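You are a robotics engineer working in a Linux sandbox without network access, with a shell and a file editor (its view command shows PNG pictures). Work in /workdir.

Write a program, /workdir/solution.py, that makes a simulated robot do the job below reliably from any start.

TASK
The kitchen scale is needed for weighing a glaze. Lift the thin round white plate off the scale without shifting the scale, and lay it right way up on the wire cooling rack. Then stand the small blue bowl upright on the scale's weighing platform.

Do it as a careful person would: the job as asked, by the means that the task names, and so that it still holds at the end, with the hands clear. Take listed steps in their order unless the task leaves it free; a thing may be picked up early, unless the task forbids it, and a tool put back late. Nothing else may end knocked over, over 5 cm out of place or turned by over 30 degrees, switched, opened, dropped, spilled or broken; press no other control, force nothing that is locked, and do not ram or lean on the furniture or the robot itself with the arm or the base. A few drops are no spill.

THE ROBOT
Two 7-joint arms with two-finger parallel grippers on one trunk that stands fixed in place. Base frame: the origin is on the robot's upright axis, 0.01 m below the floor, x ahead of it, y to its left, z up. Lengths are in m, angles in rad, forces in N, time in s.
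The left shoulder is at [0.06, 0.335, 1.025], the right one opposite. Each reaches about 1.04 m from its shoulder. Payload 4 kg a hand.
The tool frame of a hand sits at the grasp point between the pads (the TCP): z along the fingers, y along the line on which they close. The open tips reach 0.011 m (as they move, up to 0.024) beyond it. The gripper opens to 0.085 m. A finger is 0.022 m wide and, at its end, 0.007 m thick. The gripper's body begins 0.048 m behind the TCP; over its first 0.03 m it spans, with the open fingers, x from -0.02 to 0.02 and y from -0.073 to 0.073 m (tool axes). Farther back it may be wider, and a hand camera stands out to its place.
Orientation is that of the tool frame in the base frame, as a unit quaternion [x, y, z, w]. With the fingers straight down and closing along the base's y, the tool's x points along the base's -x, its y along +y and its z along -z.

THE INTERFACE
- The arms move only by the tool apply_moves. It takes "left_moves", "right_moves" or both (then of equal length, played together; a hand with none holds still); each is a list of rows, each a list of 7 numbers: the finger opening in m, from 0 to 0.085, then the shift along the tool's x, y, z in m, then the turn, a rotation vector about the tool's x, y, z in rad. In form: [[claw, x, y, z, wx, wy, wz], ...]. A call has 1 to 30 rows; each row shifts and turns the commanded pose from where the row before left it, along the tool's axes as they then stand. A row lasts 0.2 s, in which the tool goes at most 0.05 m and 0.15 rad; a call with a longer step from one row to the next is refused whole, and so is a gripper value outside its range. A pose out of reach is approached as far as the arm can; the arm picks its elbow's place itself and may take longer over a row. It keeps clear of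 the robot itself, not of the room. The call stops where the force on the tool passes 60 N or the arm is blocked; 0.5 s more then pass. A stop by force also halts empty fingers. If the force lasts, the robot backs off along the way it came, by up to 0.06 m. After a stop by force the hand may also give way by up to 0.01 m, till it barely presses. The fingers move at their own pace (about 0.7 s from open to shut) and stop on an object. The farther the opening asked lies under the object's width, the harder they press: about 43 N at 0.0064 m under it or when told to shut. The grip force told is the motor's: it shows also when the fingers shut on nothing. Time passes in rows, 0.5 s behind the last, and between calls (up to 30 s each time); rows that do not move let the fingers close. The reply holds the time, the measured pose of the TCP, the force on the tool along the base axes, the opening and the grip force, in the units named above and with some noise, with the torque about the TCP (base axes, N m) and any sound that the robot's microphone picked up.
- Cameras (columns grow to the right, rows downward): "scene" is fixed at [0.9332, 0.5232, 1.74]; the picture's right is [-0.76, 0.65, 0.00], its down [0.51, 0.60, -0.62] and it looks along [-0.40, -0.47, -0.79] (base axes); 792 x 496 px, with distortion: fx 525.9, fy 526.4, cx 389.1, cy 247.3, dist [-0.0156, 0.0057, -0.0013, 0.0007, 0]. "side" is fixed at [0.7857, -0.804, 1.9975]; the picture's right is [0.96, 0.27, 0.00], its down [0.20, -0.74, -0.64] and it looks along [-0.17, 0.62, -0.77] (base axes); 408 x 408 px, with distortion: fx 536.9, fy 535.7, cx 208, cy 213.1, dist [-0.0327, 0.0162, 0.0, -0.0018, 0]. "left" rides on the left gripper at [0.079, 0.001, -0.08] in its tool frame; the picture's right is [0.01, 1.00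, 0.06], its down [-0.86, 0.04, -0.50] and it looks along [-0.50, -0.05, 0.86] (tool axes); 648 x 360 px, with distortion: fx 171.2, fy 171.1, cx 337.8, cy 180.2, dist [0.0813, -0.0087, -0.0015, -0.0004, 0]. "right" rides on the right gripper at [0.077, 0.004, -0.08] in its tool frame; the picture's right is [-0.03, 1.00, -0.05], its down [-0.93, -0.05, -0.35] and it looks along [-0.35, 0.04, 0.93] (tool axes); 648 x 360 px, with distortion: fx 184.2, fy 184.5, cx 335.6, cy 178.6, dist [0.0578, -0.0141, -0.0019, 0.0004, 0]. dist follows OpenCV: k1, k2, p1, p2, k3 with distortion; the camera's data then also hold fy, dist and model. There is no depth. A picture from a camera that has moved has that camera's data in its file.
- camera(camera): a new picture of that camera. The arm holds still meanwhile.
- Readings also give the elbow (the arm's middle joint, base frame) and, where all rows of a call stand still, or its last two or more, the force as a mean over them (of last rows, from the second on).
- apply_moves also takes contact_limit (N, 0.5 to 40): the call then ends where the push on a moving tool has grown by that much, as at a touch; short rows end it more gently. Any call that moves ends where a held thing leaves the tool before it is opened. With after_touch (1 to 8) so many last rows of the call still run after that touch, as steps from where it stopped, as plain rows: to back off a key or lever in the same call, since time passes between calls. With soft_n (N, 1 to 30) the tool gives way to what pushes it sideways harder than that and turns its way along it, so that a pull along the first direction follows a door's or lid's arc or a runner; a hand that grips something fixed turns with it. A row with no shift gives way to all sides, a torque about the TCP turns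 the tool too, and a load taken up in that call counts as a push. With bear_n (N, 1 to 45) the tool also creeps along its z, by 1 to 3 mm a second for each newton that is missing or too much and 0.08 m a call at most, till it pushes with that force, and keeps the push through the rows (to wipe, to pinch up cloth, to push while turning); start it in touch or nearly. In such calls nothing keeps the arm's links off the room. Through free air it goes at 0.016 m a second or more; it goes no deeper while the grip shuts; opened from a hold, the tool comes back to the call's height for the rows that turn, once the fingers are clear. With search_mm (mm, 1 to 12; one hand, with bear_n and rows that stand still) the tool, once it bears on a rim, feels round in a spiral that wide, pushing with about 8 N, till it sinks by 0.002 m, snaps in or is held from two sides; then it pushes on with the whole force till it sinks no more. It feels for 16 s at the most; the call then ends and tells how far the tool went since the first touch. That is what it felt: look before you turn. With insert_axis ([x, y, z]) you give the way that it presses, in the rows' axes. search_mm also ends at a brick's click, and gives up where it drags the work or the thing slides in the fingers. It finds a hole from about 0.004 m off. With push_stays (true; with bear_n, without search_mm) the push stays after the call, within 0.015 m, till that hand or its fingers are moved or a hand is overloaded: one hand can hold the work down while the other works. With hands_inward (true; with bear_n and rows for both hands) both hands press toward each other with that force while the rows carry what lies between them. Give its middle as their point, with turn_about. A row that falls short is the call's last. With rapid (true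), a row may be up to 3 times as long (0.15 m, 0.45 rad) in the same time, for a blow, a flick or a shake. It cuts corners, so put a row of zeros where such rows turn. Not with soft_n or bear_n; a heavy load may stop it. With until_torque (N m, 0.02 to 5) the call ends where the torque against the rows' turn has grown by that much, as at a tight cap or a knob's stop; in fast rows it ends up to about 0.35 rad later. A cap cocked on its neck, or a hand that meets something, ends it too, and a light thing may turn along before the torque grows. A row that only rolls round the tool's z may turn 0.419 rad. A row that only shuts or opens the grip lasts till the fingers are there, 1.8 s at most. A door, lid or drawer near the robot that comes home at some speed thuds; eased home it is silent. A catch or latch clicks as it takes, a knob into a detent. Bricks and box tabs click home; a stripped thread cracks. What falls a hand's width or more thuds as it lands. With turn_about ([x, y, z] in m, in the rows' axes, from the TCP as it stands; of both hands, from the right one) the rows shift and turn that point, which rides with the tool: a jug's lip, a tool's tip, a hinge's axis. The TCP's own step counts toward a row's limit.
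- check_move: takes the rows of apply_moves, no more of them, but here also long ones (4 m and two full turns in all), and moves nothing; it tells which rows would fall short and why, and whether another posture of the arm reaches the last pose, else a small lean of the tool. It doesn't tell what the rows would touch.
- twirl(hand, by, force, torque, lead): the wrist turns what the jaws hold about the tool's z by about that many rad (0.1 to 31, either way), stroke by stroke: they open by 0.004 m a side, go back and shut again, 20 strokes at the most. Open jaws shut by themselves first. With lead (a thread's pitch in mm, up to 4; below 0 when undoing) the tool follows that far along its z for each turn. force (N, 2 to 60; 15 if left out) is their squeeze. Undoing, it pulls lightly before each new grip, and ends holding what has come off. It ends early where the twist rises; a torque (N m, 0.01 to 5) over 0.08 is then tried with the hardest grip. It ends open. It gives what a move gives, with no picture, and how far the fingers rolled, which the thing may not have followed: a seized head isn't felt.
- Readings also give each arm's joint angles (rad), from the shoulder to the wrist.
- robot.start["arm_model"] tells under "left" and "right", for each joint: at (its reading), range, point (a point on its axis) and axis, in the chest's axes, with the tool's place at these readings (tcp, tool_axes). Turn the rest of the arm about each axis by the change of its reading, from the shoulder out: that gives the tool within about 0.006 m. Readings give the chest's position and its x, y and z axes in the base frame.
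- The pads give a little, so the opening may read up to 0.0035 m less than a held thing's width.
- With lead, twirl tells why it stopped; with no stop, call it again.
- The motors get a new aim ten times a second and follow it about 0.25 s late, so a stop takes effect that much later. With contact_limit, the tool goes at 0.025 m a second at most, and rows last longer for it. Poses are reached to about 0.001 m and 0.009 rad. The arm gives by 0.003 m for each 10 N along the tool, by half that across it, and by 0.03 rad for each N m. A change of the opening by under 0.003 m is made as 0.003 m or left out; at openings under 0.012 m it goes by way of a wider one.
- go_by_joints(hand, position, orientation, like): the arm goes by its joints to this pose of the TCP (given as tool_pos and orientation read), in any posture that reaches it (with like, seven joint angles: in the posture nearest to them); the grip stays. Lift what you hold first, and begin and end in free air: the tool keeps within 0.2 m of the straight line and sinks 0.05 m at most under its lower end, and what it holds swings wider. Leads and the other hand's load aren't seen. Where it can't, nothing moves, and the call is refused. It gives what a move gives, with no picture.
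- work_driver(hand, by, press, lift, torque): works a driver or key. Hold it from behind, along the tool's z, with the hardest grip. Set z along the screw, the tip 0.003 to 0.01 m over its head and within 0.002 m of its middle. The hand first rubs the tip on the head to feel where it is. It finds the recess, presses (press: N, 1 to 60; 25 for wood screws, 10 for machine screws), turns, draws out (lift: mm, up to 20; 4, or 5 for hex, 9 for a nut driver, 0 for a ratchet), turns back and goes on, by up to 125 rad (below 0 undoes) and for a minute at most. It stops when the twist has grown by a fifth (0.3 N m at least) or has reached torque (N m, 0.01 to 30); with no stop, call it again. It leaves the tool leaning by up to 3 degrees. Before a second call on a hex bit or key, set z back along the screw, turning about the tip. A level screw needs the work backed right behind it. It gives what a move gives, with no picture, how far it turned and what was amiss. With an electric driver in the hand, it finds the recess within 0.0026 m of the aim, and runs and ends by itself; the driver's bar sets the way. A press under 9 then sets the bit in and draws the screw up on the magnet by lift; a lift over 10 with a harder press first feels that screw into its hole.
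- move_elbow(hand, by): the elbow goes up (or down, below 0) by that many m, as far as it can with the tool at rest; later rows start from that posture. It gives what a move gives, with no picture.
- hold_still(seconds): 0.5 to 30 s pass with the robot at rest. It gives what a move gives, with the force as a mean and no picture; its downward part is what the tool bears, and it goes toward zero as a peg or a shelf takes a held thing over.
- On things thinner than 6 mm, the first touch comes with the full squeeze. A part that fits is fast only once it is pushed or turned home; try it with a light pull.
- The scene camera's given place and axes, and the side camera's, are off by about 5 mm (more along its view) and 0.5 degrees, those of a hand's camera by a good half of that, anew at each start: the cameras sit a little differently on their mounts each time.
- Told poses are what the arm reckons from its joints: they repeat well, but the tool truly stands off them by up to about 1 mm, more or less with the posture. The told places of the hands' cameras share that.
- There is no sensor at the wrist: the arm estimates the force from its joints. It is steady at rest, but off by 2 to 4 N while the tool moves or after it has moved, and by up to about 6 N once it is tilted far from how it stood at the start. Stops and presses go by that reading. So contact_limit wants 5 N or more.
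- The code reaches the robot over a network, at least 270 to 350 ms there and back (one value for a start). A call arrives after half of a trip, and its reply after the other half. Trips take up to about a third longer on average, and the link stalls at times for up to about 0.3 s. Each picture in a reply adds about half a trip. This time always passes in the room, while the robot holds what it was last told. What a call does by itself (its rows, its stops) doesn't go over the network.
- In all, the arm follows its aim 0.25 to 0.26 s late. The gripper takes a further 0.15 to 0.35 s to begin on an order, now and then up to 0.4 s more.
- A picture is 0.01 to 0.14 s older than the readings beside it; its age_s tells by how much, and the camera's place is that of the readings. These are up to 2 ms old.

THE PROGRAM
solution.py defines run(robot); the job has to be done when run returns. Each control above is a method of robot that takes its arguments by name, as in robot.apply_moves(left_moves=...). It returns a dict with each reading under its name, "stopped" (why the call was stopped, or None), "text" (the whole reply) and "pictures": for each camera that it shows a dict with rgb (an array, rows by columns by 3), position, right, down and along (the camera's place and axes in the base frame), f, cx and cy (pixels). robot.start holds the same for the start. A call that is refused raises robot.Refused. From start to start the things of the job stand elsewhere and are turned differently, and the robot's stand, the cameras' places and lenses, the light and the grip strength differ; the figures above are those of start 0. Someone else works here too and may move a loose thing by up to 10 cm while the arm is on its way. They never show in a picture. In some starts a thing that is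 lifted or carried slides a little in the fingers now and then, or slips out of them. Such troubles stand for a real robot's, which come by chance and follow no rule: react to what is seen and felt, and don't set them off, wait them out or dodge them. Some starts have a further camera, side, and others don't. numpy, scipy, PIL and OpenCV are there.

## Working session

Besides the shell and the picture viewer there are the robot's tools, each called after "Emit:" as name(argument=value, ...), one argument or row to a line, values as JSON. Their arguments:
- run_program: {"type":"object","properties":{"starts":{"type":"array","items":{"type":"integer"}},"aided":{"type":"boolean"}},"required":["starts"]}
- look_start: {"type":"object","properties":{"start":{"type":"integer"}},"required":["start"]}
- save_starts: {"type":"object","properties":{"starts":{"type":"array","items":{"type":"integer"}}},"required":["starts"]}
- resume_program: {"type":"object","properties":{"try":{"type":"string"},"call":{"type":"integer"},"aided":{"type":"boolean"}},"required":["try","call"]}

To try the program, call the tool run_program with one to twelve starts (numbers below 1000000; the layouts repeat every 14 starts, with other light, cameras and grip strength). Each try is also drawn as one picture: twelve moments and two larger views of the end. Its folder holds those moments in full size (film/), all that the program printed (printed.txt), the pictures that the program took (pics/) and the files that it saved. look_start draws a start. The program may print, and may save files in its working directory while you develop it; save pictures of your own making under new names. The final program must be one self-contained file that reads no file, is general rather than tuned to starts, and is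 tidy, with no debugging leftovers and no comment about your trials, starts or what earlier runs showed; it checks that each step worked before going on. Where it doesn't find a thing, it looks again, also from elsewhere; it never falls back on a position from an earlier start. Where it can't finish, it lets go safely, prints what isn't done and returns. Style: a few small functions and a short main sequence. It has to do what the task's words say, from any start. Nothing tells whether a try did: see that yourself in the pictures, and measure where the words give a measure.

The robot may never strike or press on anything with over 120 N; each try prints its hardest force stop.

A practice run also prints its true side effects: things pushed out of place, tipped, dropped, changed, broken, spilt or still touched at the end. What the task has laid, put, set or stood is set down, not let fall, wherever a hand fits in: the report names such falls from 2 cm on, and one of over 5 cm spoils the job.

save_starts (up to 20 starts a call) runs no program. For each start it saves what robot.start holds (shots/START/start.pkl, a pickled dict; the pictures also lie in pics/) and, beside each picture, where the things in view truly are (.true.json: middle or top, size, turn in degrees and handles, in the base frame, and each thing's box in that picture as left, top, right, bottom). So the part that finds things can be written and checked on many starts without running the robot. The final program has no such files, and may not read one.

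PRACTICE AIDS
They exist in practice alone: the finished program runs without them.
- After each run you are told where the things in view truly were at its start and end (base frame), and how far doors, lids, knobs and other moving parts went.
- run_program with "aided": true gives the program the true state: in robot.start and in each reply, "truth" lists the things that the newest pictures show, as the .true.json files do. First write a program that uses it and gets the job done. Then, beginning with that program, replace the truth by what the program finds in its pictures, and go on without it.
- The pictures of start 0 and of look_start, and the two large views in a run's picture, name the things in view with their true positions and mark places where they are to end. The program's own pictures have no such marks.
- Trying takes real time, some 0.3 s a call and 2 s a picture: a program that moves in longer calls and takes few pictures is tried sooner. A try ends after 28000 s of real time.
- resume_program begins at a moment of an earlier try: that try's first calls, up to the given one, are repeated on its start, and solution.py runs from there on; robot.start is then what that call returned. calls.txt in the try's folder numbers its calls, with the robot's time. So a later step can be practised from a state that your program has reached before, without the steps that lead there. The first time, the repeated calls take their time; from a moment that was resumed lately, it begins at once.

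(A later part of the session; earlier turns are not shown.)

```bash
cd /workdir; mkdir -p dbg; python3 -c "
import pickle,json,numpy as np,cv2
for j,rng in enumerate([range(0,6),range(6,12),range(12,18)]):
    ims=[]
    for i in rng:
        s=pickle.load(open(f'shots/{i}/start.pkl','rb'))
        im=s['pictures']['scene']['rgb'][:,:,::-1].copy()
        print(i,im.shape,s['pictures']['scene']['position'],s['pictures']['scene']['f'],s['pictures'].get('side',{}).get('position'),s['left_tool_pos'],s['right_tool_pos'])
        cv2.putText(im,str(i),(10,30),0,1,(0,0,255),2)
        ims.append(cv2.resize(im,(792,496)))
    cv2.imwrite(f'dbg/m{j}.png',np.vstack([np.hstack(ims[k:k+2]) for k in (0,2,4)]))
"
```

```text
0 (496, 792, 3) [0.9332 0.5232 1.74  ] 525.9 [ 0.7857 -0.804   1.9975] [0.4221, 0.1819, 1.1271] [0.3582, -0.114, 1.1523]
1 (496, 792, 3) [0.7823 0.6588 1.6326] 524.7 [ 0.7313 -0.6794  1.7701] [0.3551, 0.1268, 1.1711] [0.3417, -0.157, 1.1825]
2 (496, 792, 3) [1.1376 0.6446 1.5896] 661.7 [ 1.2374 -0.9297  1.7368] [0.4059, 0.2164, 1.1369] [0.4448, -0.1175, 1.0973]
3 (496, 792, 3) [ 0.7143 -0.743   1.6838] 509.1 [0.5653 0.9113 1.9117] [0.424, 0.1773, 1.1508] [0.4375, -0.1411, 1.1047]
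4 (496, 792, 3) [ 1.2121 -0.2966  1.7018] 565.8 [ 0.8303 -0.9221  1.8597] [0.4058, 0.2159, 1.1269] [0.4469, -0.1046, 1.0901]
5 (496, 792, 3) [0.6346 0.8389 1.633 ] 510.6 [1.1448 0.1947 1.8614] [0.3424, 0.1553, 1.2147] [0.3522, -0.1313, 1.1575]
6 (496, 792, 3) [ 1.0115 -0.4701  1.7446] 526.0 [0.6265 0.6229 1.8556] [0.3295, 0.1821, 1.1992] [0.4528, -0.0783, 1.1119]
7 (496, 792, 3) [0.7153 0.523  1.8328] 441.2 [ 1.0009 -0.428   1.833 ] [0.336, 0.1688, 1.1846] [0.3516, -0.1352, 1.1821]
8 (496, 792, 3) [1.1534 0.4072 1.6755] 545.5 [ 0.8661 -0.7577  1.5704] [0.3609, 0.1061, 1.1574] [0.3491, -0.1409, 1.1718]
9 (496, 792, 3) [ 0.954  -0.7254  1.5821] 656.8 [1.1101 0.6281 2.027 ] [0.3686, 0.0754, 1.1517] [0.3185, -0.2001, 1.2291]
10 (496, 792, 3) [ 0.977  -0.5861  1.7111] 591.6 [1.031  0.4529 1.711 ] [0.4212, 0.1838, 1.1563] [0.4075, -0.2134, 1.1546]
11 (496, 792, 3) [0.6167 0.5952 1.5395] 596.9 [ 1.1223 -0.3049  1.6723] [0.4314, 0.1603, 1.1352] [0.4047, -0.2188, 1.163]
12 (496, 792, 3) [ 1.0149 -0.6714  1.5492] 591.5 [0.4967 0.7826 1.5491] [0.3455, 0.1494, 1.1798] [0.3612, -0.104, 1.1647]
13 (496, 792, 3) [0.8622 0.4993 1.8248] 518.0 [ 0.895  -0.8035  1.5953] [0.4121, 0.2038, 1.124] [0.3572, -0.118, 1.1742]
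14 (496, 792, 3) [ 1.1244 -0.5125  1.5797] 661.2 [0.8979 0.6965 1.5796] [0.4047, 0.2187, 1.1772] [0.4456, -0.1133, 1.1046]
15 (496, 792, 3) [ 0.9461 -0.6109  1.7599] 634.2 [0.8331 0.7695 2.0186] [0.4018, 0.2231, 1.147] [0.4256, -0.1734, 1.1276]
16 (496, 792, 3) [ 0.8157 -0.7085  1.6284] 521.5 [0.8077 1.065  1.7834] [0.4021, 0.2234, 1.1592] [0.3516, -0.1344, 1.1596]
17 (496, 792, 3) [ 0.7668 -0.7512  1.666 ] 504.0 [0.8303 0.7147 1.5658] [0.403, 0.221, 1.1555] [0.4168, -0.1943, 1.1327]
```

View /workdir/dbg/m0.png

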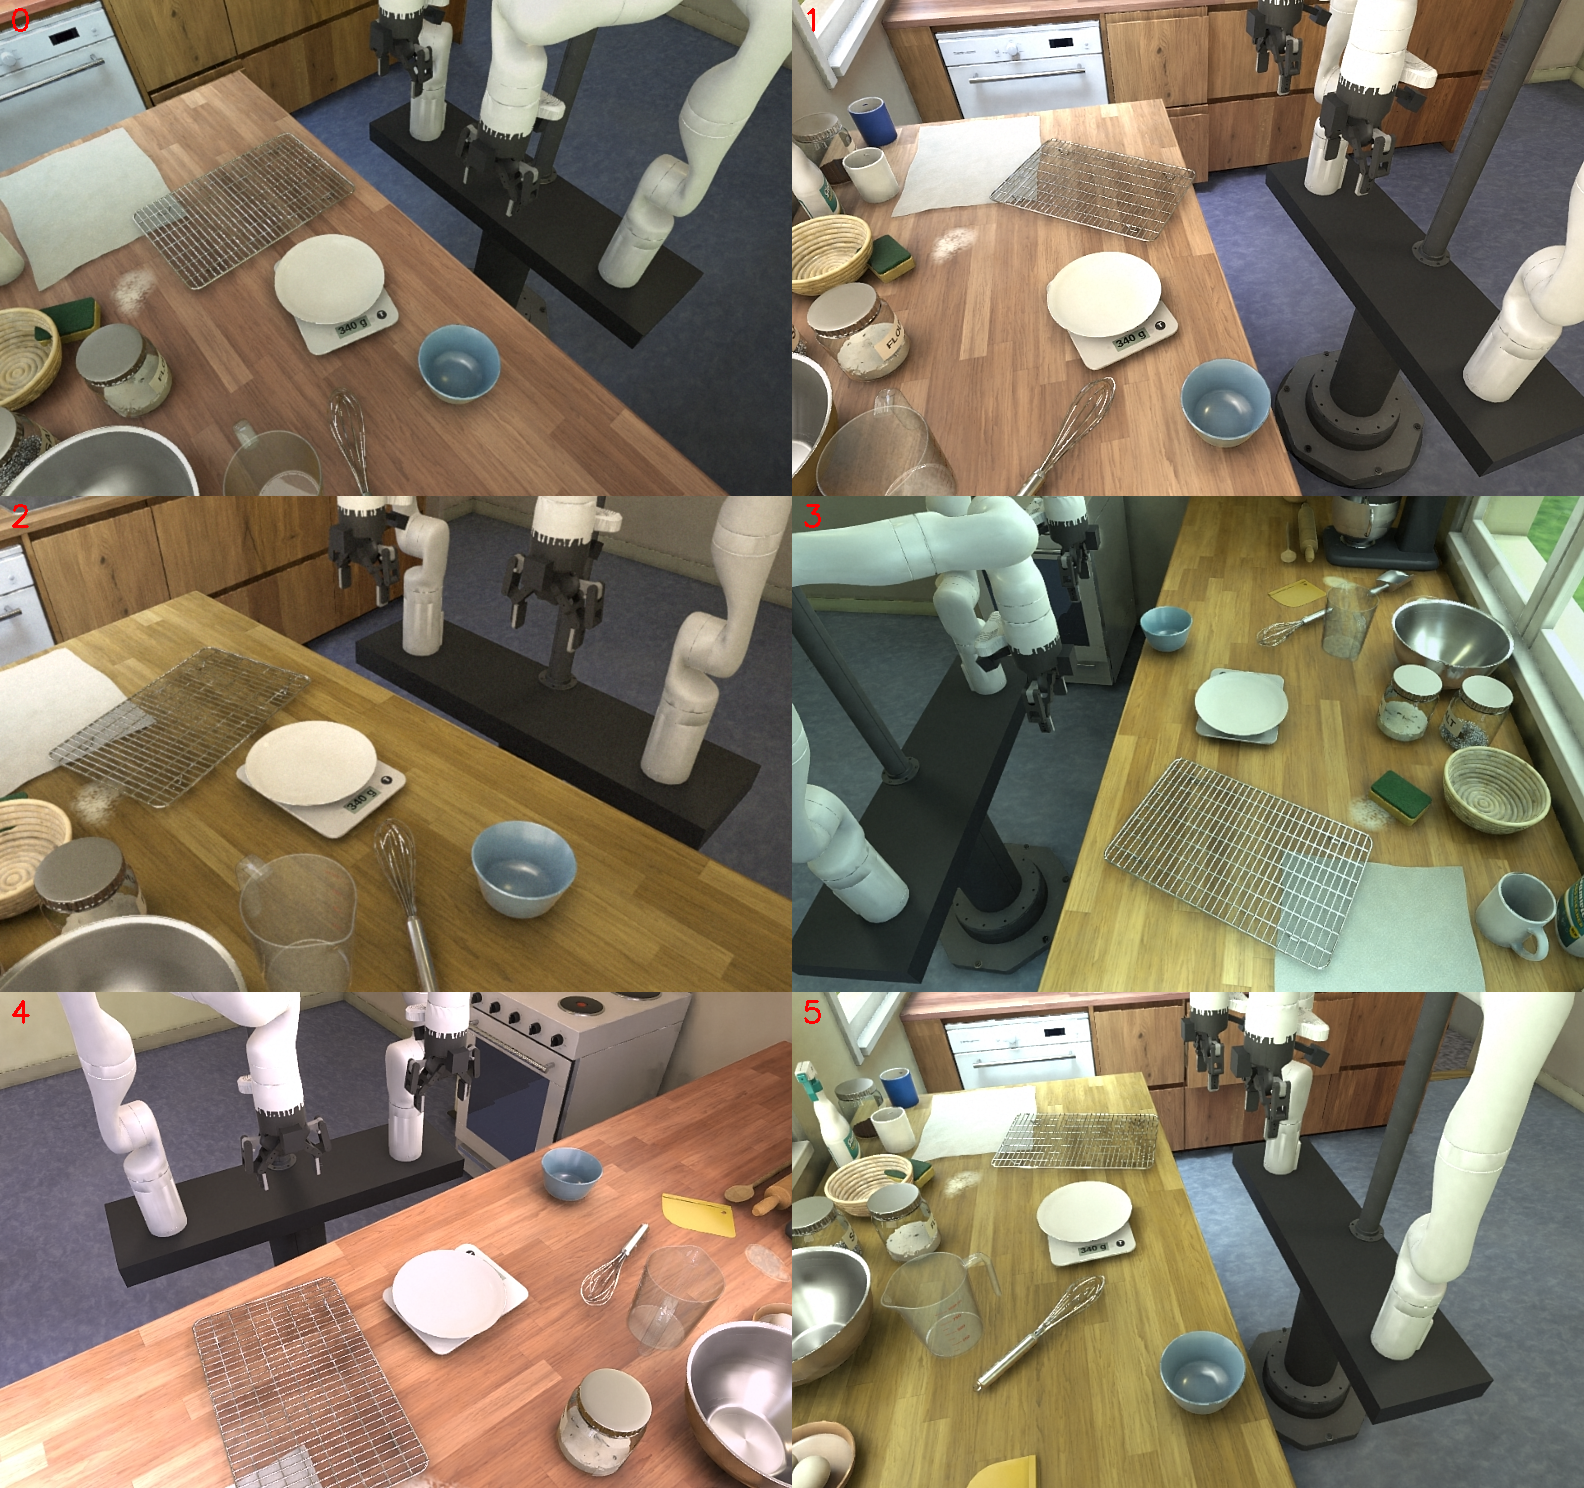

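View /workdir/dbg/m1.png

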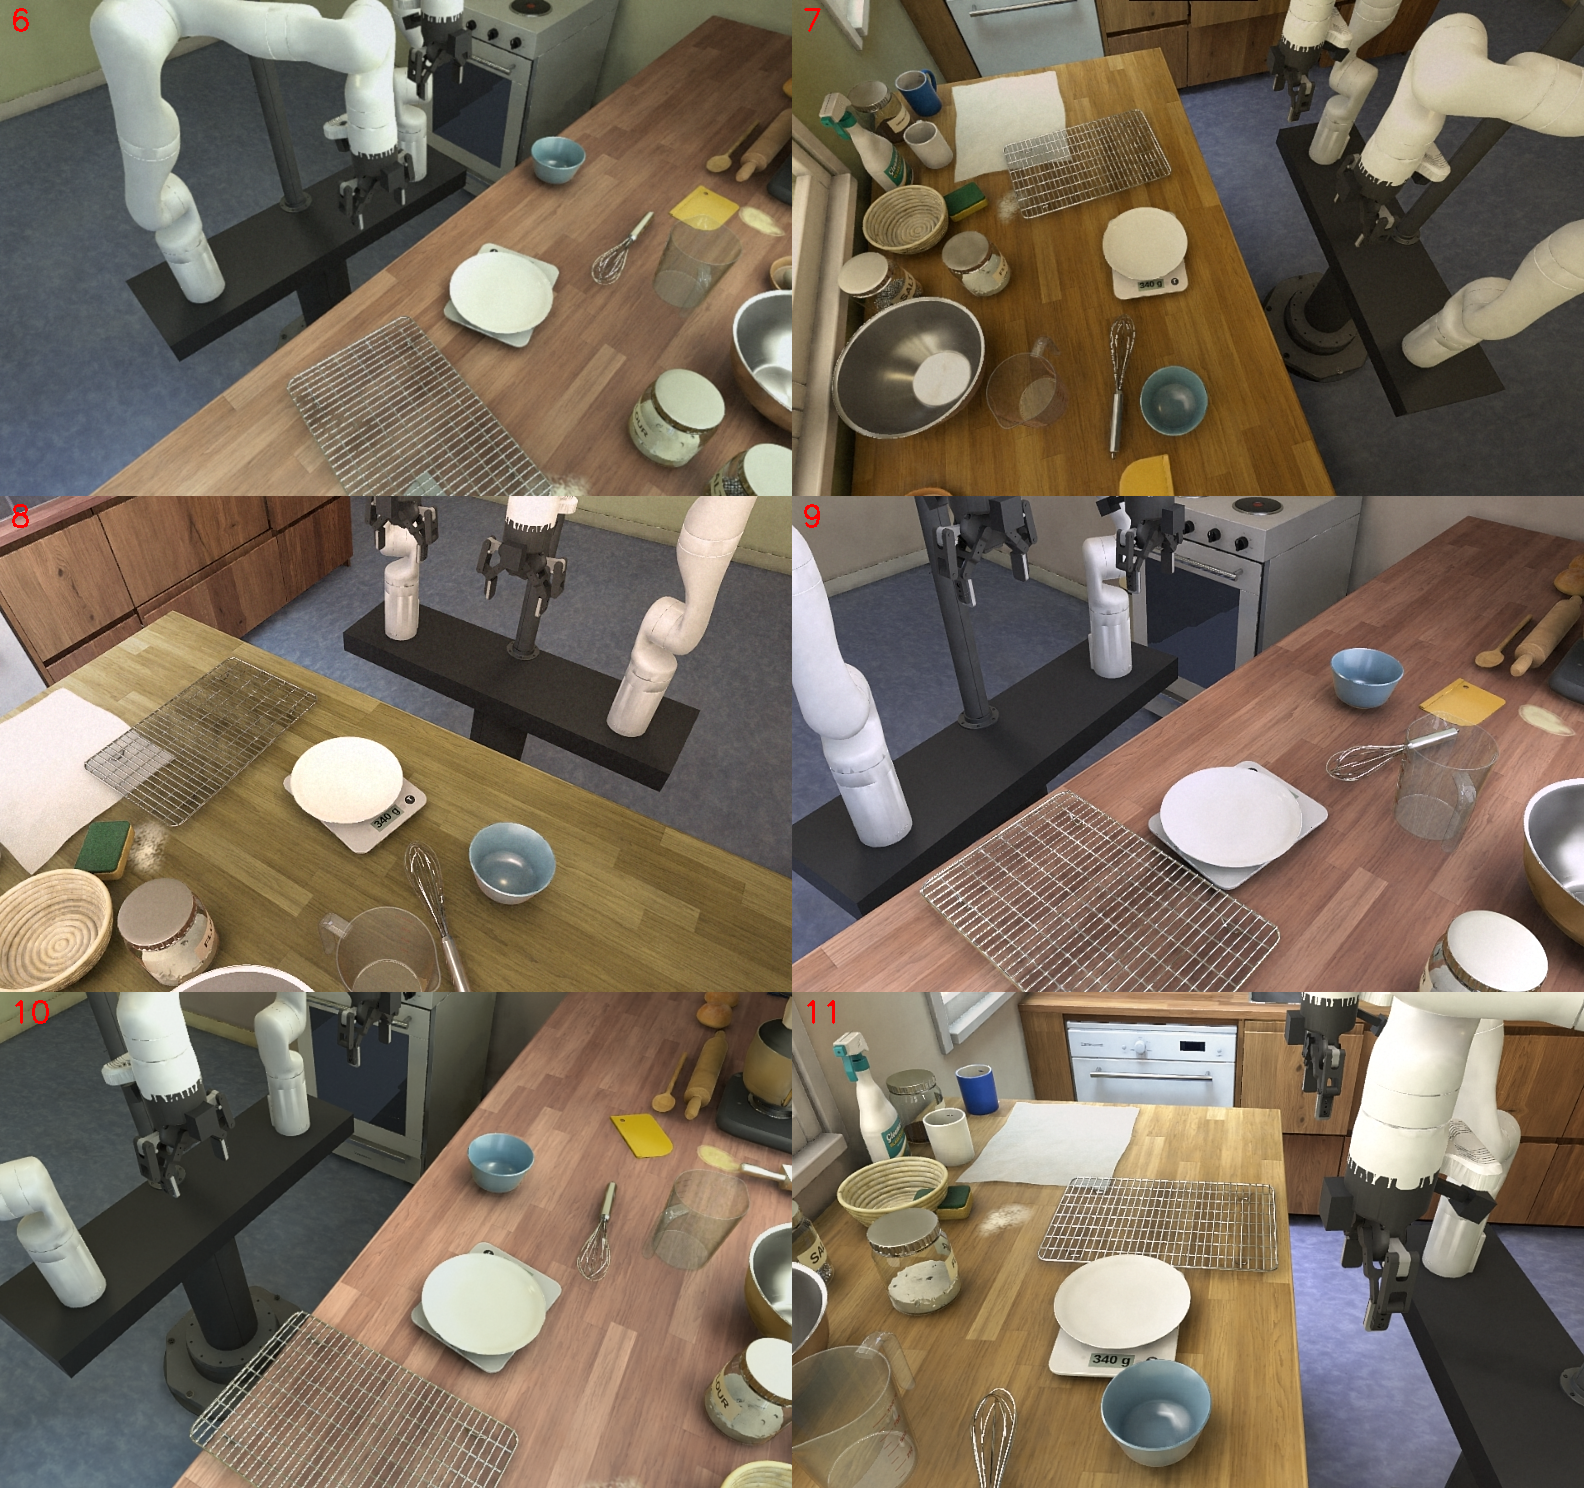

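View /workdir/dbg/m2.png

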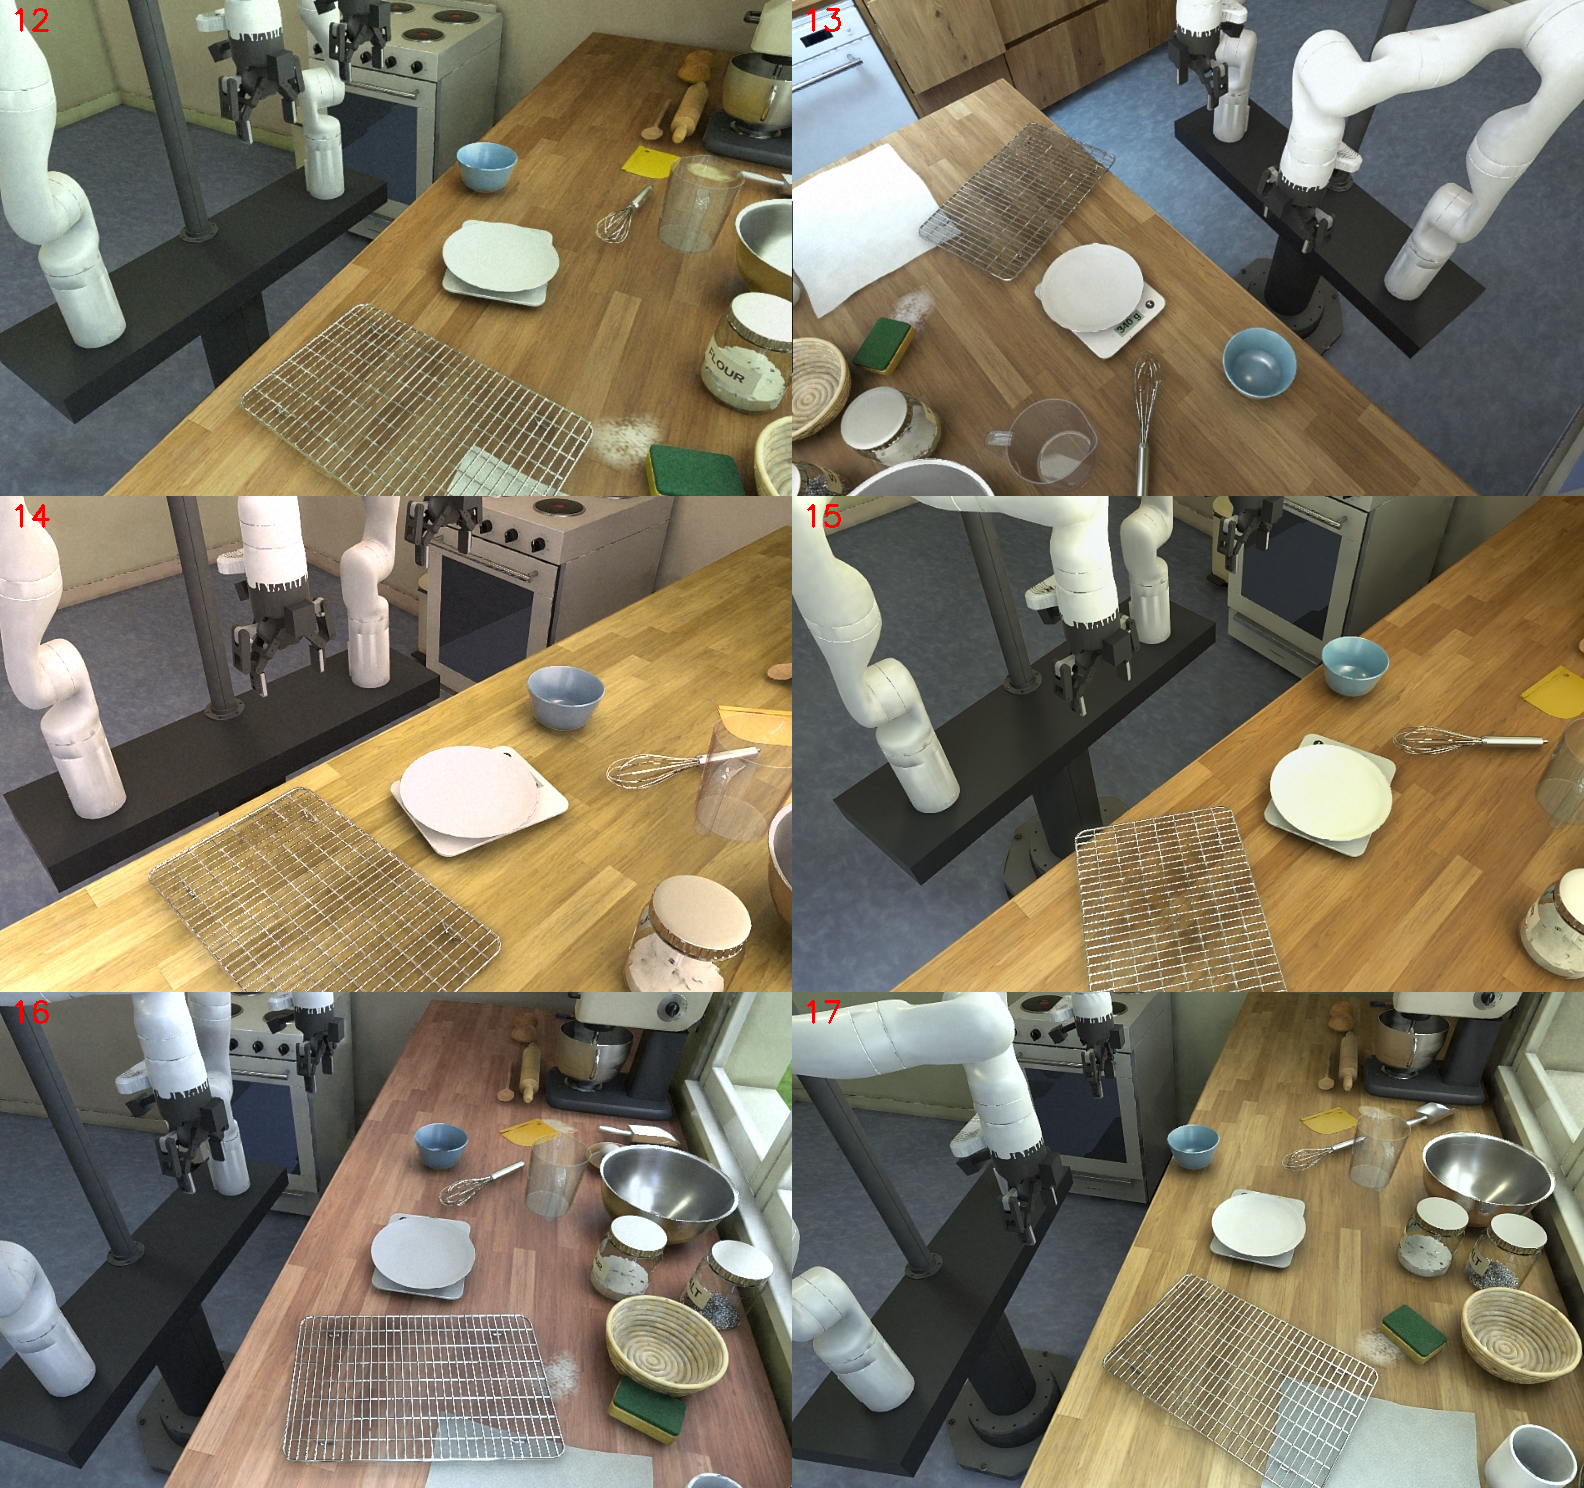

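```bash
cd /workdir; mkdir -p dev; cat > dev/lib0.py <<'EOF'
import numpy as np, cv2, pickle
from scipy.spatial.transform import Rotation as Rot

def tool_axes(heading, dip, flip=1):
    z = np.array([np.cos(dip)*np.cos(heading), np.cos(dip)*np.sin(heading), -np.sin(dip)])
    x = flip*np.array([np.sin(heading), -np.cos(heading), 0])
    return Rot.from_matrix(np.c_[x, np.cross(z, x), z])

class Arm:
    def __init__(s, robot, side):
        s.robot, s.side = robot, side
        s.take(robot.start); s.claw = min(0.085,max(0,robot.start[side+'_grip_width']))
    def take(s, r):
        s.last = r
        s.p = np.array(r[s.side+'_tool_pos']); s.R = Rot.from_quat(r[s.side+'_orientation'])
    def rows(s, way, claw=None, step=0.04, turn=0.13):
        claw = s.claw if claw is None else claw
        p, R, out = s.p, s.R, []
        for q, Q in way:
            Q = R if Q is None else Q
            w = (R.inv()*Q).as_rotvec(); d = np.asarray(q)-p
            n = max(1, int(np.ceil(max(np.linalg.norm(d)/step, np.linalg.norm(w)/turn))))
            for i in range(n):
                out.append([float(claw), *map(float,R.inv().apply(d/n)), *map(float,w/n)])
                R = R*Rot.from_rotvec(w/n)
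            p = np.asarray(q)
        return out
    def go(s, *way, claw=None, step=0.04, turn=0.13, **kw):
        rows = s.rows(way, claw, step, turn)
        s.claw = rows[-1][0]
        for i in range(0, len(rows), 30):
            r = s.robot.apply_moves(**{s.side+'_moves': rows[i:i+30]}, **kw)
            s.take(r)
            if r['stopped']: break
        s.say(way[-1][0])
        return r
    def grip(s, claw, n=1):
        s.claw = claw
        r = s.robot.apply_moves(**{s.side+'_moves': [[claw,0,0,0,0,0,0]]*n}); s.take(r); s.say(s.p); return r
    def say(s, goal):
        r=s.last
        print(s.side, r['clock'], 'p', s.p, 'err', np.round(s.p-goal,4), 'F', r[s.side+'_force'], 'T', r[s.side+'_torque'], 'w', r[s.side+'_grip_width'], r[s.side+'_gripper_force'], 'q', r[s.side+'_joint angles'], r['stopped'], list(r['pictures']))
    def check(s, *way):
        return s.robot.check_move(**{s.side+'_moves': s.rows(way, None, 0.3, 0.5)})

def thing(r, name):
    t = r['truth']
    t = t['things'] if isinstance(t, dict) else t
    for a in t:
        if a['name']==name and ('centre' in a or name.endswith('pan')): return a
EOF
cat dev/lib0.py > solution.py; cat >> solution.py <<'EOF'

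def run(robot):
    L, R = Arm(robot,'left'), Arm(robot,'right')
    print(robot.start['truth'])
    pl = thing(robot.start,'side plate'); c = np.array(pl['centre']); c[2]=pl['foot_top_z'][1]
    h = np.radians(pl['yaw']+180); h=(h+np.pi)%(2*np.pi)-np.pi
    u = np.array([np.cos(h),np.sin(h),0])
    r = R.go(([0.45,-0.35,1.2],None))
    print(r['text']); print(r.keys())
    Q = tool_axes(h, np.radians(35))
    g = c-0.1*u
    for flip in (1,-1):
        ck = L.check((g-0.06*u+[0,0,0.1],tool_axes(h, np.radians(35),flip)),(g,None))
        print(flip, ck)
    L.go((g-0.06*u+[0,0,0.1],Q), claw=0.03)
    r=robot.camera(camera='left'); print(r['text'], r.keys())
    L.go((g-0.04*u+[0,0,0.005],Q))
    robot.camera(camera='left')
    robot.camera(camera='scene')
    # observer: camera low, below the tool
    for hh in (np.radians(80),):
        d=np.radians(35)
        z = np.array([np.cos(d)*np.cos(hh), np.cos(d)*np.sin(hh), -np.sin(d)])
        y = np.array([-np.sin(hh), np.cos(hh),0]); x=np.cross(y,z)
        print('x',x)
        O = Rot.from_matrix(np.c_[x,y,z])
        p = np.array([c[0]-0.08, c[1]-0.14, c[2]+0.03])
        print(R.check((p+[0,0,0.1],O),(p,O))['text'])
        R.go((p+[0,0,0.12],O))
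        robot.camera(camera='right')
        robot.camera(camera='scene')
EOF
```

```text
(no output)
```

Emit:
run_program(
  starts=[0],
  aided=true,
)

```text
start 0: the program ran to its end; ended at 17 s after 12 calls; force stops 0; side effects: none; picture: runs/002_start0/film.png
truly, at the start (base frame, m): side plate middle [0.653, 0.036, 0.938], turned 166.0 degrees; cooling rack top [0.664, -0.246, 0.928], turned -178.0 degrees; small bowl middle [0.606, 0.316, 0.946], turned -50.0 degrees; kitchen scale pan top [0.653, 0.036, 0.928], turned 166.0 degrees; kitchen scale tare button middle [0.626, 0.15, 0.929], slid to -0.0 (shut 0.0, open 0.002); kitchen scale middle [0.658, 0.053, 0.919], turned 166.0 degrees; cooling rack middle [0.664, -0.246, 0.919], turned -178.0 degrees
truly, at the end (base frame, m): side plate middle [0.653, 0.036, 0.938], turned 166.0 degrees; cooling rack top [0.664, -0.246, 0.928], turned -178.0 degrees; small bowl middle [0.606, 0.316, 0.946], turned -50.0 degrees; kitchen scale pan top [0.653, 0.036, 0.928], turned 166.0 degrees; kitchen scale tare button middle [0.626, 0.15, 0.929], slid to -0.0 (shut 0.0, open 0.002); kitchen scale middle [0.658, 0.053, 0.919], turned 166.0 degrees; cooling rack middle [0.664, -0.246, 0.919], turned -178.0 degrees; whisk middle [0.826, 0.345, 0.936], turned -114.0 degrees
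truly, parts that move: kitchen scale tare button slides from 0 (shut) to 2 (open) mm: -0 at the start, -0 to -0 on the way, -0 at the end
 'foot_top_z': [0.91, 0.983]}, {'name': 'kitchen scale pan', 'top': [0.653, 0.036, 0.928], 'size': [0.146, 0.14], 'yaw': 166.0}, {'name': 'kitchen scale tare button', 'centre': [0.626, 0.15, 0.929], 'handles': [[0.626, 0.15, 0.93]], 'moves': 'slides', 'axis': [0.0, 0.0, -1.0], 'now': -0.0, 'shut_open': [0.0, 0.002]}, {'name': 'kitchen scale', 'centre': [0.658, 0.053, 0.919], 'size': [0.17, 0.22, 0.018], 'yaw': 166.0, 'tilt': 0, 'foot_top_z': [0.91, 0.928]}, {'name': 'cooling rack', 'centre': [0.664, -0.246, 0.919], 'size': [0.4, 0.26, 0.018], 'yaw': -178.0, 'tilt': 0, 'foot_top_z': [0.91, 0.928]}], 'pictures': {}}
-1 {'stopped': None, 'text': 'every row is in reach', 'every row is in reach': '', 'truth': [{'name': 'side plate', 'centre': [0.653, 0.036, 0.938], 'size': [0.2, 0.197, 0.02], 'yaw': 166.0, 'tilt': 0, 'foot_top_z': [0.928, 0.948]}, {'name': 'cooling rack', 'top': [0.664, -0.246, 0.928], 'size': [0.38, 0.24], 'yaw': -178.0}, {'name': 'small bowl', 'centre': [0.606, 0.316, 0.946], 'size': [0.128, 0.128, 0.073], 'yaw': -50.0, 'tilt': 0, 'foot_top_z': [0.91, 0.983]}, {'name': 'kitchen scale pan', 'top': [0.653, 0.036, 0.928], 'size': [0.146, 0.14], 'yaw': 166.0}, {'name': 'kitchen scale tare button', 'centre': [0.626, 0.15, 0.929], 'handles': [[0.626, 0.15, 0.93]], 'moves': 'slides', 'axis': [0.0, 0.0, -1.0], 'now': -0.0, 'shut_open': [0.0, 0.002]}, {'name': 'kitchen scale', 'centre': [0.658, 0.053, 0.919], 'size': [0.17, 0.22, 0.018], 'yaw': 166.0, 'tilt': 0, 'foot_top_z': [0.91, 0.928]}, {'name': 'cooling rack', 'centre': [0.664, -0.246, 0.919], 'size': [0.4, 0.26, 0.018], 'yaw': -178.0, 'tilt': 0, 'foot_top_z': [0.91, 0.928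]}], 'pictures': {}}
left 8.5 p [0.4983 0.0744 1.0478] err [ 0.0005 -0.0003 -0.0002] F [0.0, 1.1, -0.5] T [0.07, 0.29, -0.22] w 0.0304 0.1 q [0.265, 0.148, -0.581, 2.204, 1.716, 0.538, -0.469] None []
taken dict_keys(['stopped', 'text', 'taken', 'truth', 'pictures'])
left 11.2 p [0.5176 0.0705 0.9539] err [0.0004 0.0006 0.0009] F [0.7, 1.1, -0.1] T [0.12, 0.19, -0.26] w 0.0304 0.0 q [0.257, 0.471, -0.644, 2.309, 2.19, 0.834, -0.927] None []
x [-0.0996005  -0.56486252 -0.81915204]
right hand would fall short: row 4, 5 (row 4: joint 7 at its end (1 is at the shoulder); short by 0.039 m and 0.209 rad; another posture of the arm reaches the last pose)
right 16.1 p [ 0.557  -0.1358  1.1109] err [-0.016  -0.0318  0.0129] F [2.7, 0.3, -0.9] T [-0.01, 0.0, 0.29] w 0.085 0.1 q [-0.332, 1.571, -2.697, 1.571, 1.527, 1.843, 3.065] None []
```

```bash
cd /workdir/runs/002_start0; ls -R . | head -50; cut -c1-600 printed.txt | head -30; cat calls.txt | cut -c1-200
```

```text
.:
calls.txt
film
film.png
pics
printed.txt
solution.py

./film:
00_0s.png
01_0s.png
02_8s.png
03_8s.png
04_8s.png
05_12s.png
06_12s.png
07_17s.png
08_17s.png
09_17s.png
10_17s.png
11_17s.png

./pics:
000_left.json
000_left.png
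000_right.json
000_right.png
000_scene.json
000_scene.png
000_side.json
000_side.png
006_left.json
006_left.png
008_left.json
008_left.png
009_scene.json
009_scene.png
012_right.json
012_right.png
013_scene.json
013_scene.png
[{'name': 'side plate', 'centre': [0.653, 0.036, 0.938], 'size': [0.2, 0.197, 0.02], 'yaw': 166.0, 'tilt': 0, 'foot_top_z': [0.928, 0.948]}, {'name': 'cooling rack', 'top': [0.664, -0.246, 0.928], 'size': [0.38, 0.24], 'yaw': -178.0}, {'name': 'small bowl', 'centre': [0.606, 0.316, 0.946], 'size': [0.128, 0.128, 0.073], 'yaw': -50.0, 'tilt': 0, 'foot_top_z': [0.91, 0.983]}, {'name': 'kitchen scale pan', 'top': [0.653, 0.036, 0.928], 'size': [0.146, 0.14], 'yaw': 166.0}, {'name': 'kitchen scale tare button', 'centre': [0.626, 0.15, 0.929], 'handles': [[0.626, 0.15, 0.93]], 'moves': 'slides', 'a
right 2.6 p [ 0.4498 -0.3503  1.1998] err [-0.0002 -0.0003 -0.0002] F [0.2, 0.2, -0.6] T [0.0, 0.06, -0.18] w 0.085 0.1 q [-0.482, 0.251, -0.614, 1.119, 0.147, 1.813, 3.06] None []
clock: 2.6
left_tool_pos: [0.422, 0.1819, 1.1272]
left_orientation: [0.001, 1.0, 0.0, 0.0]
left_force: [0.0, 0.5, 0.3]
left_torque: [-0.13, 0.03, -0.12]
left_grip_width: 0.085
left_gripper_force: 0.0
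left_joint angles: [-0.028, 0.223, -0.541, 1.379, 0.113, 1.571, 2.641]
left_elbow: [0.1499, 0.339, 1.436]
right_tool_pos: [0.4498, -0.3503, 1.1998]
right_orientation: [0.0, 1.0, 0.001, 0.0]
right_force: [0.2, 0.2, -0.6]
right_torque: [0.0, 0.06, -0.18]
right_grip_width: 0.085
right_gripper_force: 0.1
right_joint angles: [-0.482, 0.251, -0.614, 1.119, 0.147, 1.813, 3.06]
right_elbow: [0.147, -0.3829, 1.4329]
right joints allow a turn about the tool's z of: [6.283, 0.0]
chest position: [0.0, 0.0001, 1.0249]
chest axes: [[1.0, 0.0, 0.0], [0.0, 1.0, -0.0001], [0.0, 0.0001, 1.0]]
dict_keys(['stopped', 'text', 'clock', 'left_tool_pos', 'left_orientation', 'left_force', 'left_torque', 'left_grip_width', 'left_gripper_force', 'left_joint angles', 'left_elbow', 'right_tool_pos', 'right_orientation', 'right_force', 'right_torque', 'right_grip_width', 'right_gripper_force', 'right_joint angles', 'right_elbow', "right joints allow a turn about the tool's z of", 'chest position', 'chest axes', 'truth', 'pictures'])
1 {'stopped': None, 'text': 'every row is in reach', 'every row is in reach': '', 'truth': [{'name': 'side plate', 'centre': [0.653, 0.036, 0.938], 'size': [0.2, 0.197, 0.02], 'yaw': 166.0, 'tilt': 0, 'foot_top_z': [0.928, 0.948]}, {'name': 'cooling rack', 'top': [0.664, -0.246, 0.928], 'size': [0.38, 0.24], 'yaw': -178.0}, {'name': 'small bowl', 'centre': [0.606, 0.316, 0.946], 'size': [0.128, 0.128, 0.073], 'yaw': -50.0, 'tilt': 0, 'foot_top_z': [0.91, 0.983]}, {'name': 'kitchen scale pan', 'top': [0.653, 0.036, 0.928], 'size': [0.146, 0.14], 'yaw': 166.0}, {'name': 'kitchen scale tare butto
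-1 {'stopped': None, 'text': 'every row is in reach', 'every row is in reach': '', 'truth': [{'name': 'side plate', 'centre': [0.653, 0.036, 0.938], 'size': [0.2, 0.197, 0.02], 'yaw': 166.0, 'tilt': 0, 'foot_top_z': [0.928, 0.948]}, {'name': 'cooling rack', 'top': [0.664, -0.246, 0.928], 'size': [0.38, 0.24], 'yaw': -178.0}, {'name': 'small bowl', 'centre': [0.606, 0.316, 0.946], 'size': [0.128, 0.128, 0.073], 'yaw': -50.0, 'tilt': 0, 'foot_top_z': [0.91, 0.983]}, {'name': 'kitchen scale pan', 'top': [0.653, 0.036, 0.928], 'size': [0.146, 0.14], 'yaw': 166.0}, {'name': 'kitchen scale tare butt
left 8.5 p [0.4983 0.0744 1.0478] err [ 0.0005 -0.0003 -0.0002] F [0.0, 1.1, -0.5] T [0.07, 0.29, -0.22] w 0.0304 0.1 q [0.265, 0.148, -0.581, 2.204, 1.716, 0.538, -0.469] None []
taken dict_keys(['stopped', 'text', 'taken', 'truth', 'pictures'])
left 11.2 p [0.5176 0.0705 0.9539] err [0.0004 0.0006 0.0009] F [0.7, 1.1, -0.1] T [0.12, 0.19, -0.26] w 0.0304 0.0 q [0.257, 0.471, -0.644, 2.309, 2.19, 0.834, -0.927] None []
x [-0.0996005  -0.56486252 -0.81915204]
right hand would fall short: row 4, 5 (row 4: joint 7 at its end (1 is at the shoulder); short by 0.039 m and 0.209 rad; another posture of the arm reaches the last pose)
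1 2.6 s apply_moves
2 2.9 s check_move
3 3.2 s check_move
4 8.5 s apply_moves
5 8.8 s camera
6 11.2 s apply_moves
7 11.5 s camera
8 11.9 s camera
9 12.4 s check_move
10 16.1 s apply_moves
11 16.4 s camera
12 16.9 s camera
```

View /workdir/runs/002_start0/film.png

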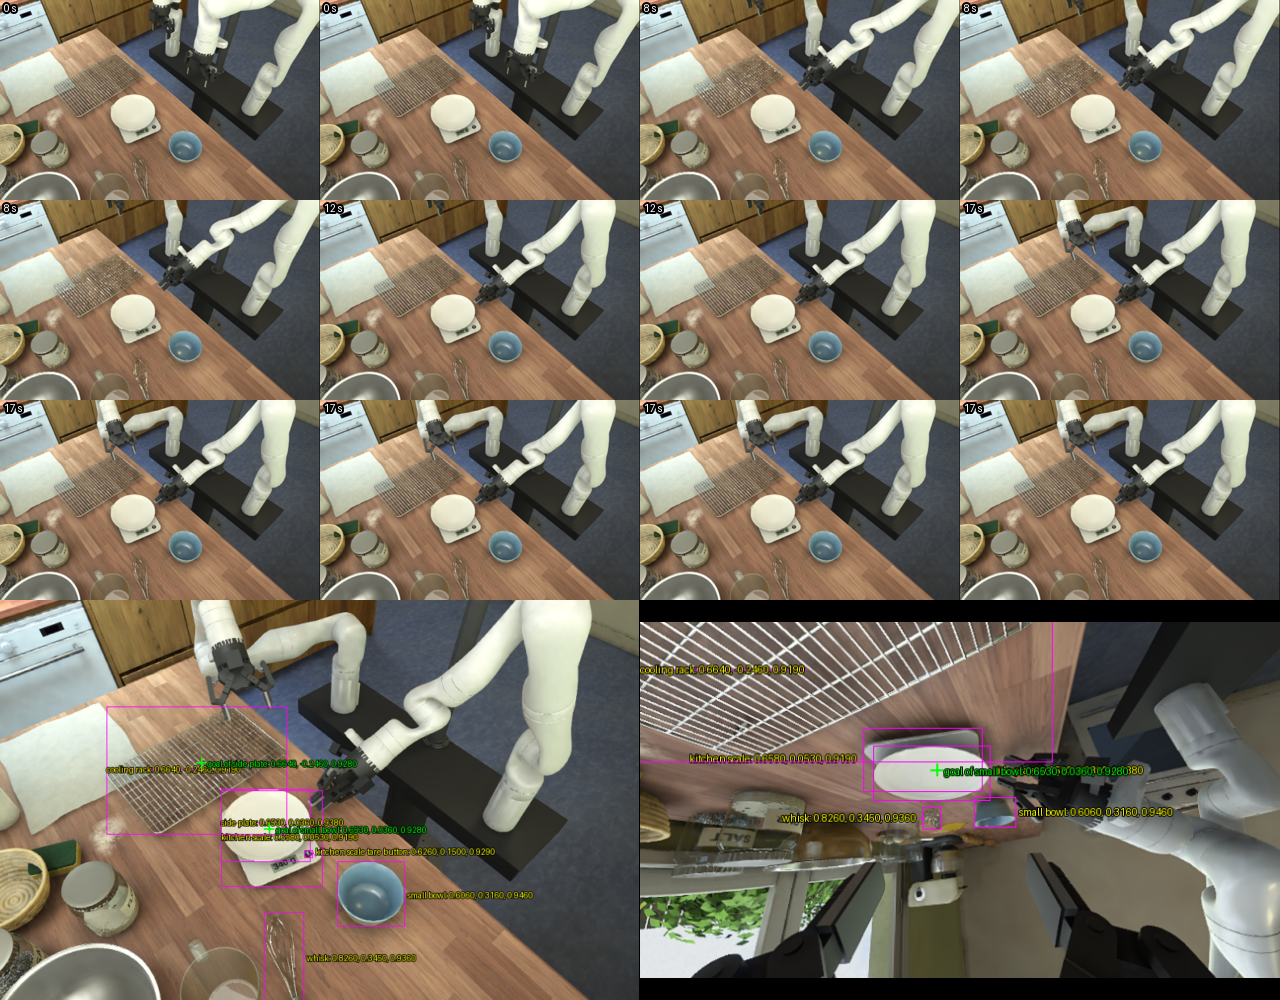

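```bash
cd /workdir; python3 -c "
import cv2,numpy as np
a=[cv2.resize(cv2.imread(f'runs/002_start0/pics/{n}.png'),None,fx=1.6,fy=1.6,interpolation=cv2.INTER_CUBIC) for n in ('006_left','008_left')]
a=[cv2.rotate(x,cv2.ROTATE_90_CLOCKWISE) for x in a]
cv2.imwrite('dbg/a.png',np.hstack(a))"
```

```text
(no output)
```

View /workdir/dbg/a.png

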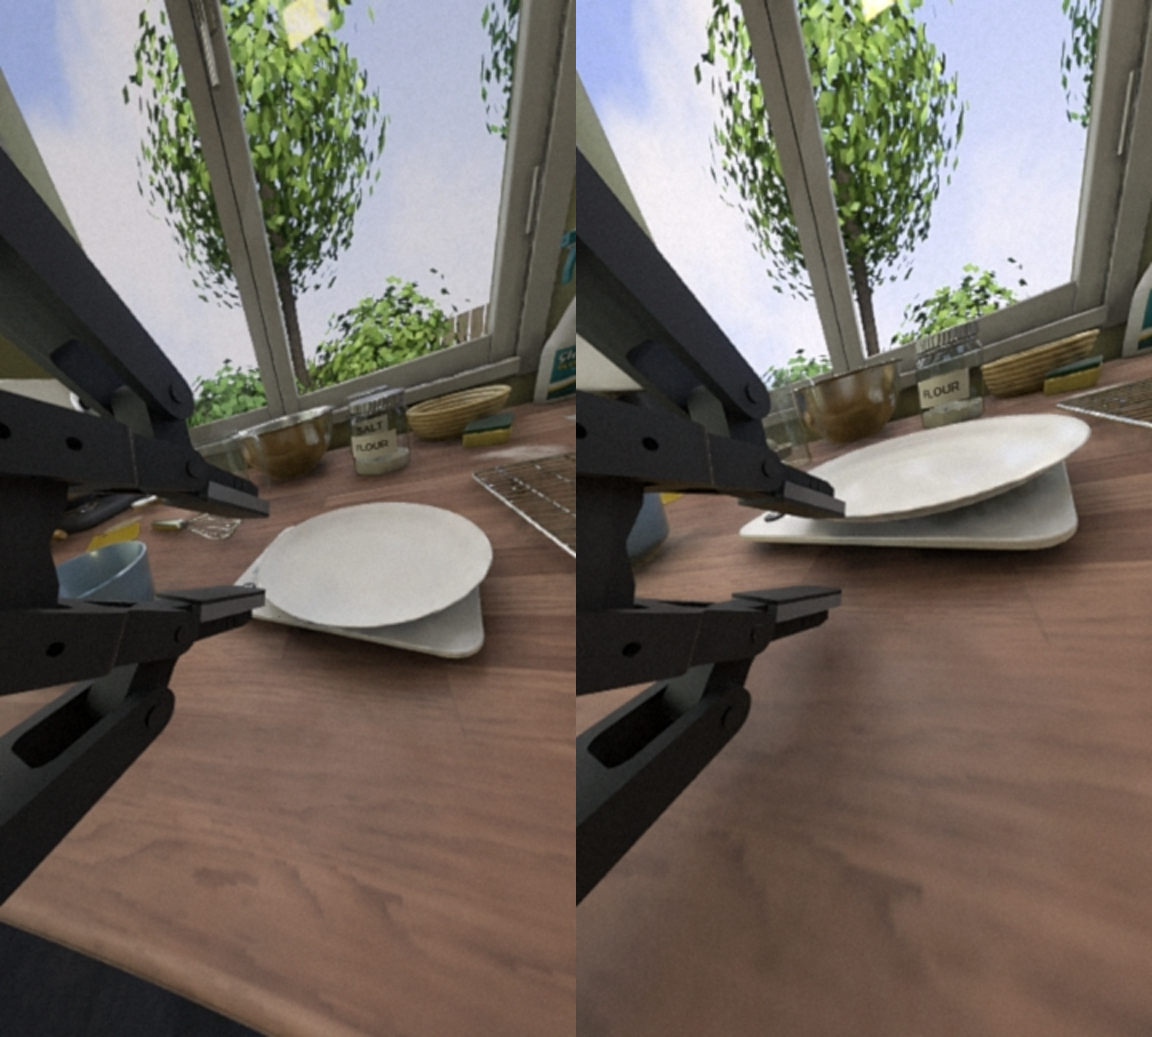

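```bash
cd /workdir; cat dev/lib0.py > solution.py; cat >> solution.py <<'EOF'

def show(robot, cam='scene'):
    r = robot.camera(camera=cam)
    for n in ('side plate','kitchen scale'):
        t=thing(r,n)
        if t: print('   ',n,t['centre'],t['yaw'],t['tilt'],t['foot_top_z'])

def run(robot):
    L, R = Arm(robot,'left'), Arm(robot,'right')
    pl = thing(robot.start,'side plate'); c = np.array(pl['centre']); c[2]=pl['foot_top_z'][1]
    h = np.radians(pl['yaw']+180); h=(h+np.pi)%(2*np.pi)-np.pi
    u = np.array([np.cos(h),np.sin(h),0]); v=np.array([-u[1],u[0],0])
    g = c-0.1*u
    R.go(([0.5,-0.25,1.2],R.R*Rot.from_rotvec([0,0,1.57])))
    d=np.radians(0)
    z=v; x=np.array([0,0,1.]); O=Rot.from_matrix(np.c_[x,np.cross(z,x),z])
    R.go((c-0.04*u-0.16*v+[0,0,0.06],O))
    Q = tool_axes(h, np.radians(30))
    tcp = g+[0,0,-0.002]+Q.apply([0,-0.003,-0.006])
    L.go((g-0.06*u+[0,0,0.1],Q), claw=0.02)
    L.go((tcp+Q.apply([0,0,-0.035]),Q))
    show(robot,'left')
    L.go((tcp,Q),contact_limit=5)
    show(robot,'left'); show(robot,'right')
    L.grip(0.0,3)
    show(robot,'left'); show(robot,'right')
    L.go((L.p+[0,0,0.04],None),step=0.005)
    show(robot,'left'); show(robot,'right')
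    L.go((L.p+[0,0,0.105],None),step=0.01)
    show(robot,'left'); show(robot,'right'); show(robot)
    print(robot.hold_still(seconds=3)['text'])
    show(robot,'side')
EOF
```

```text
(no output)
```

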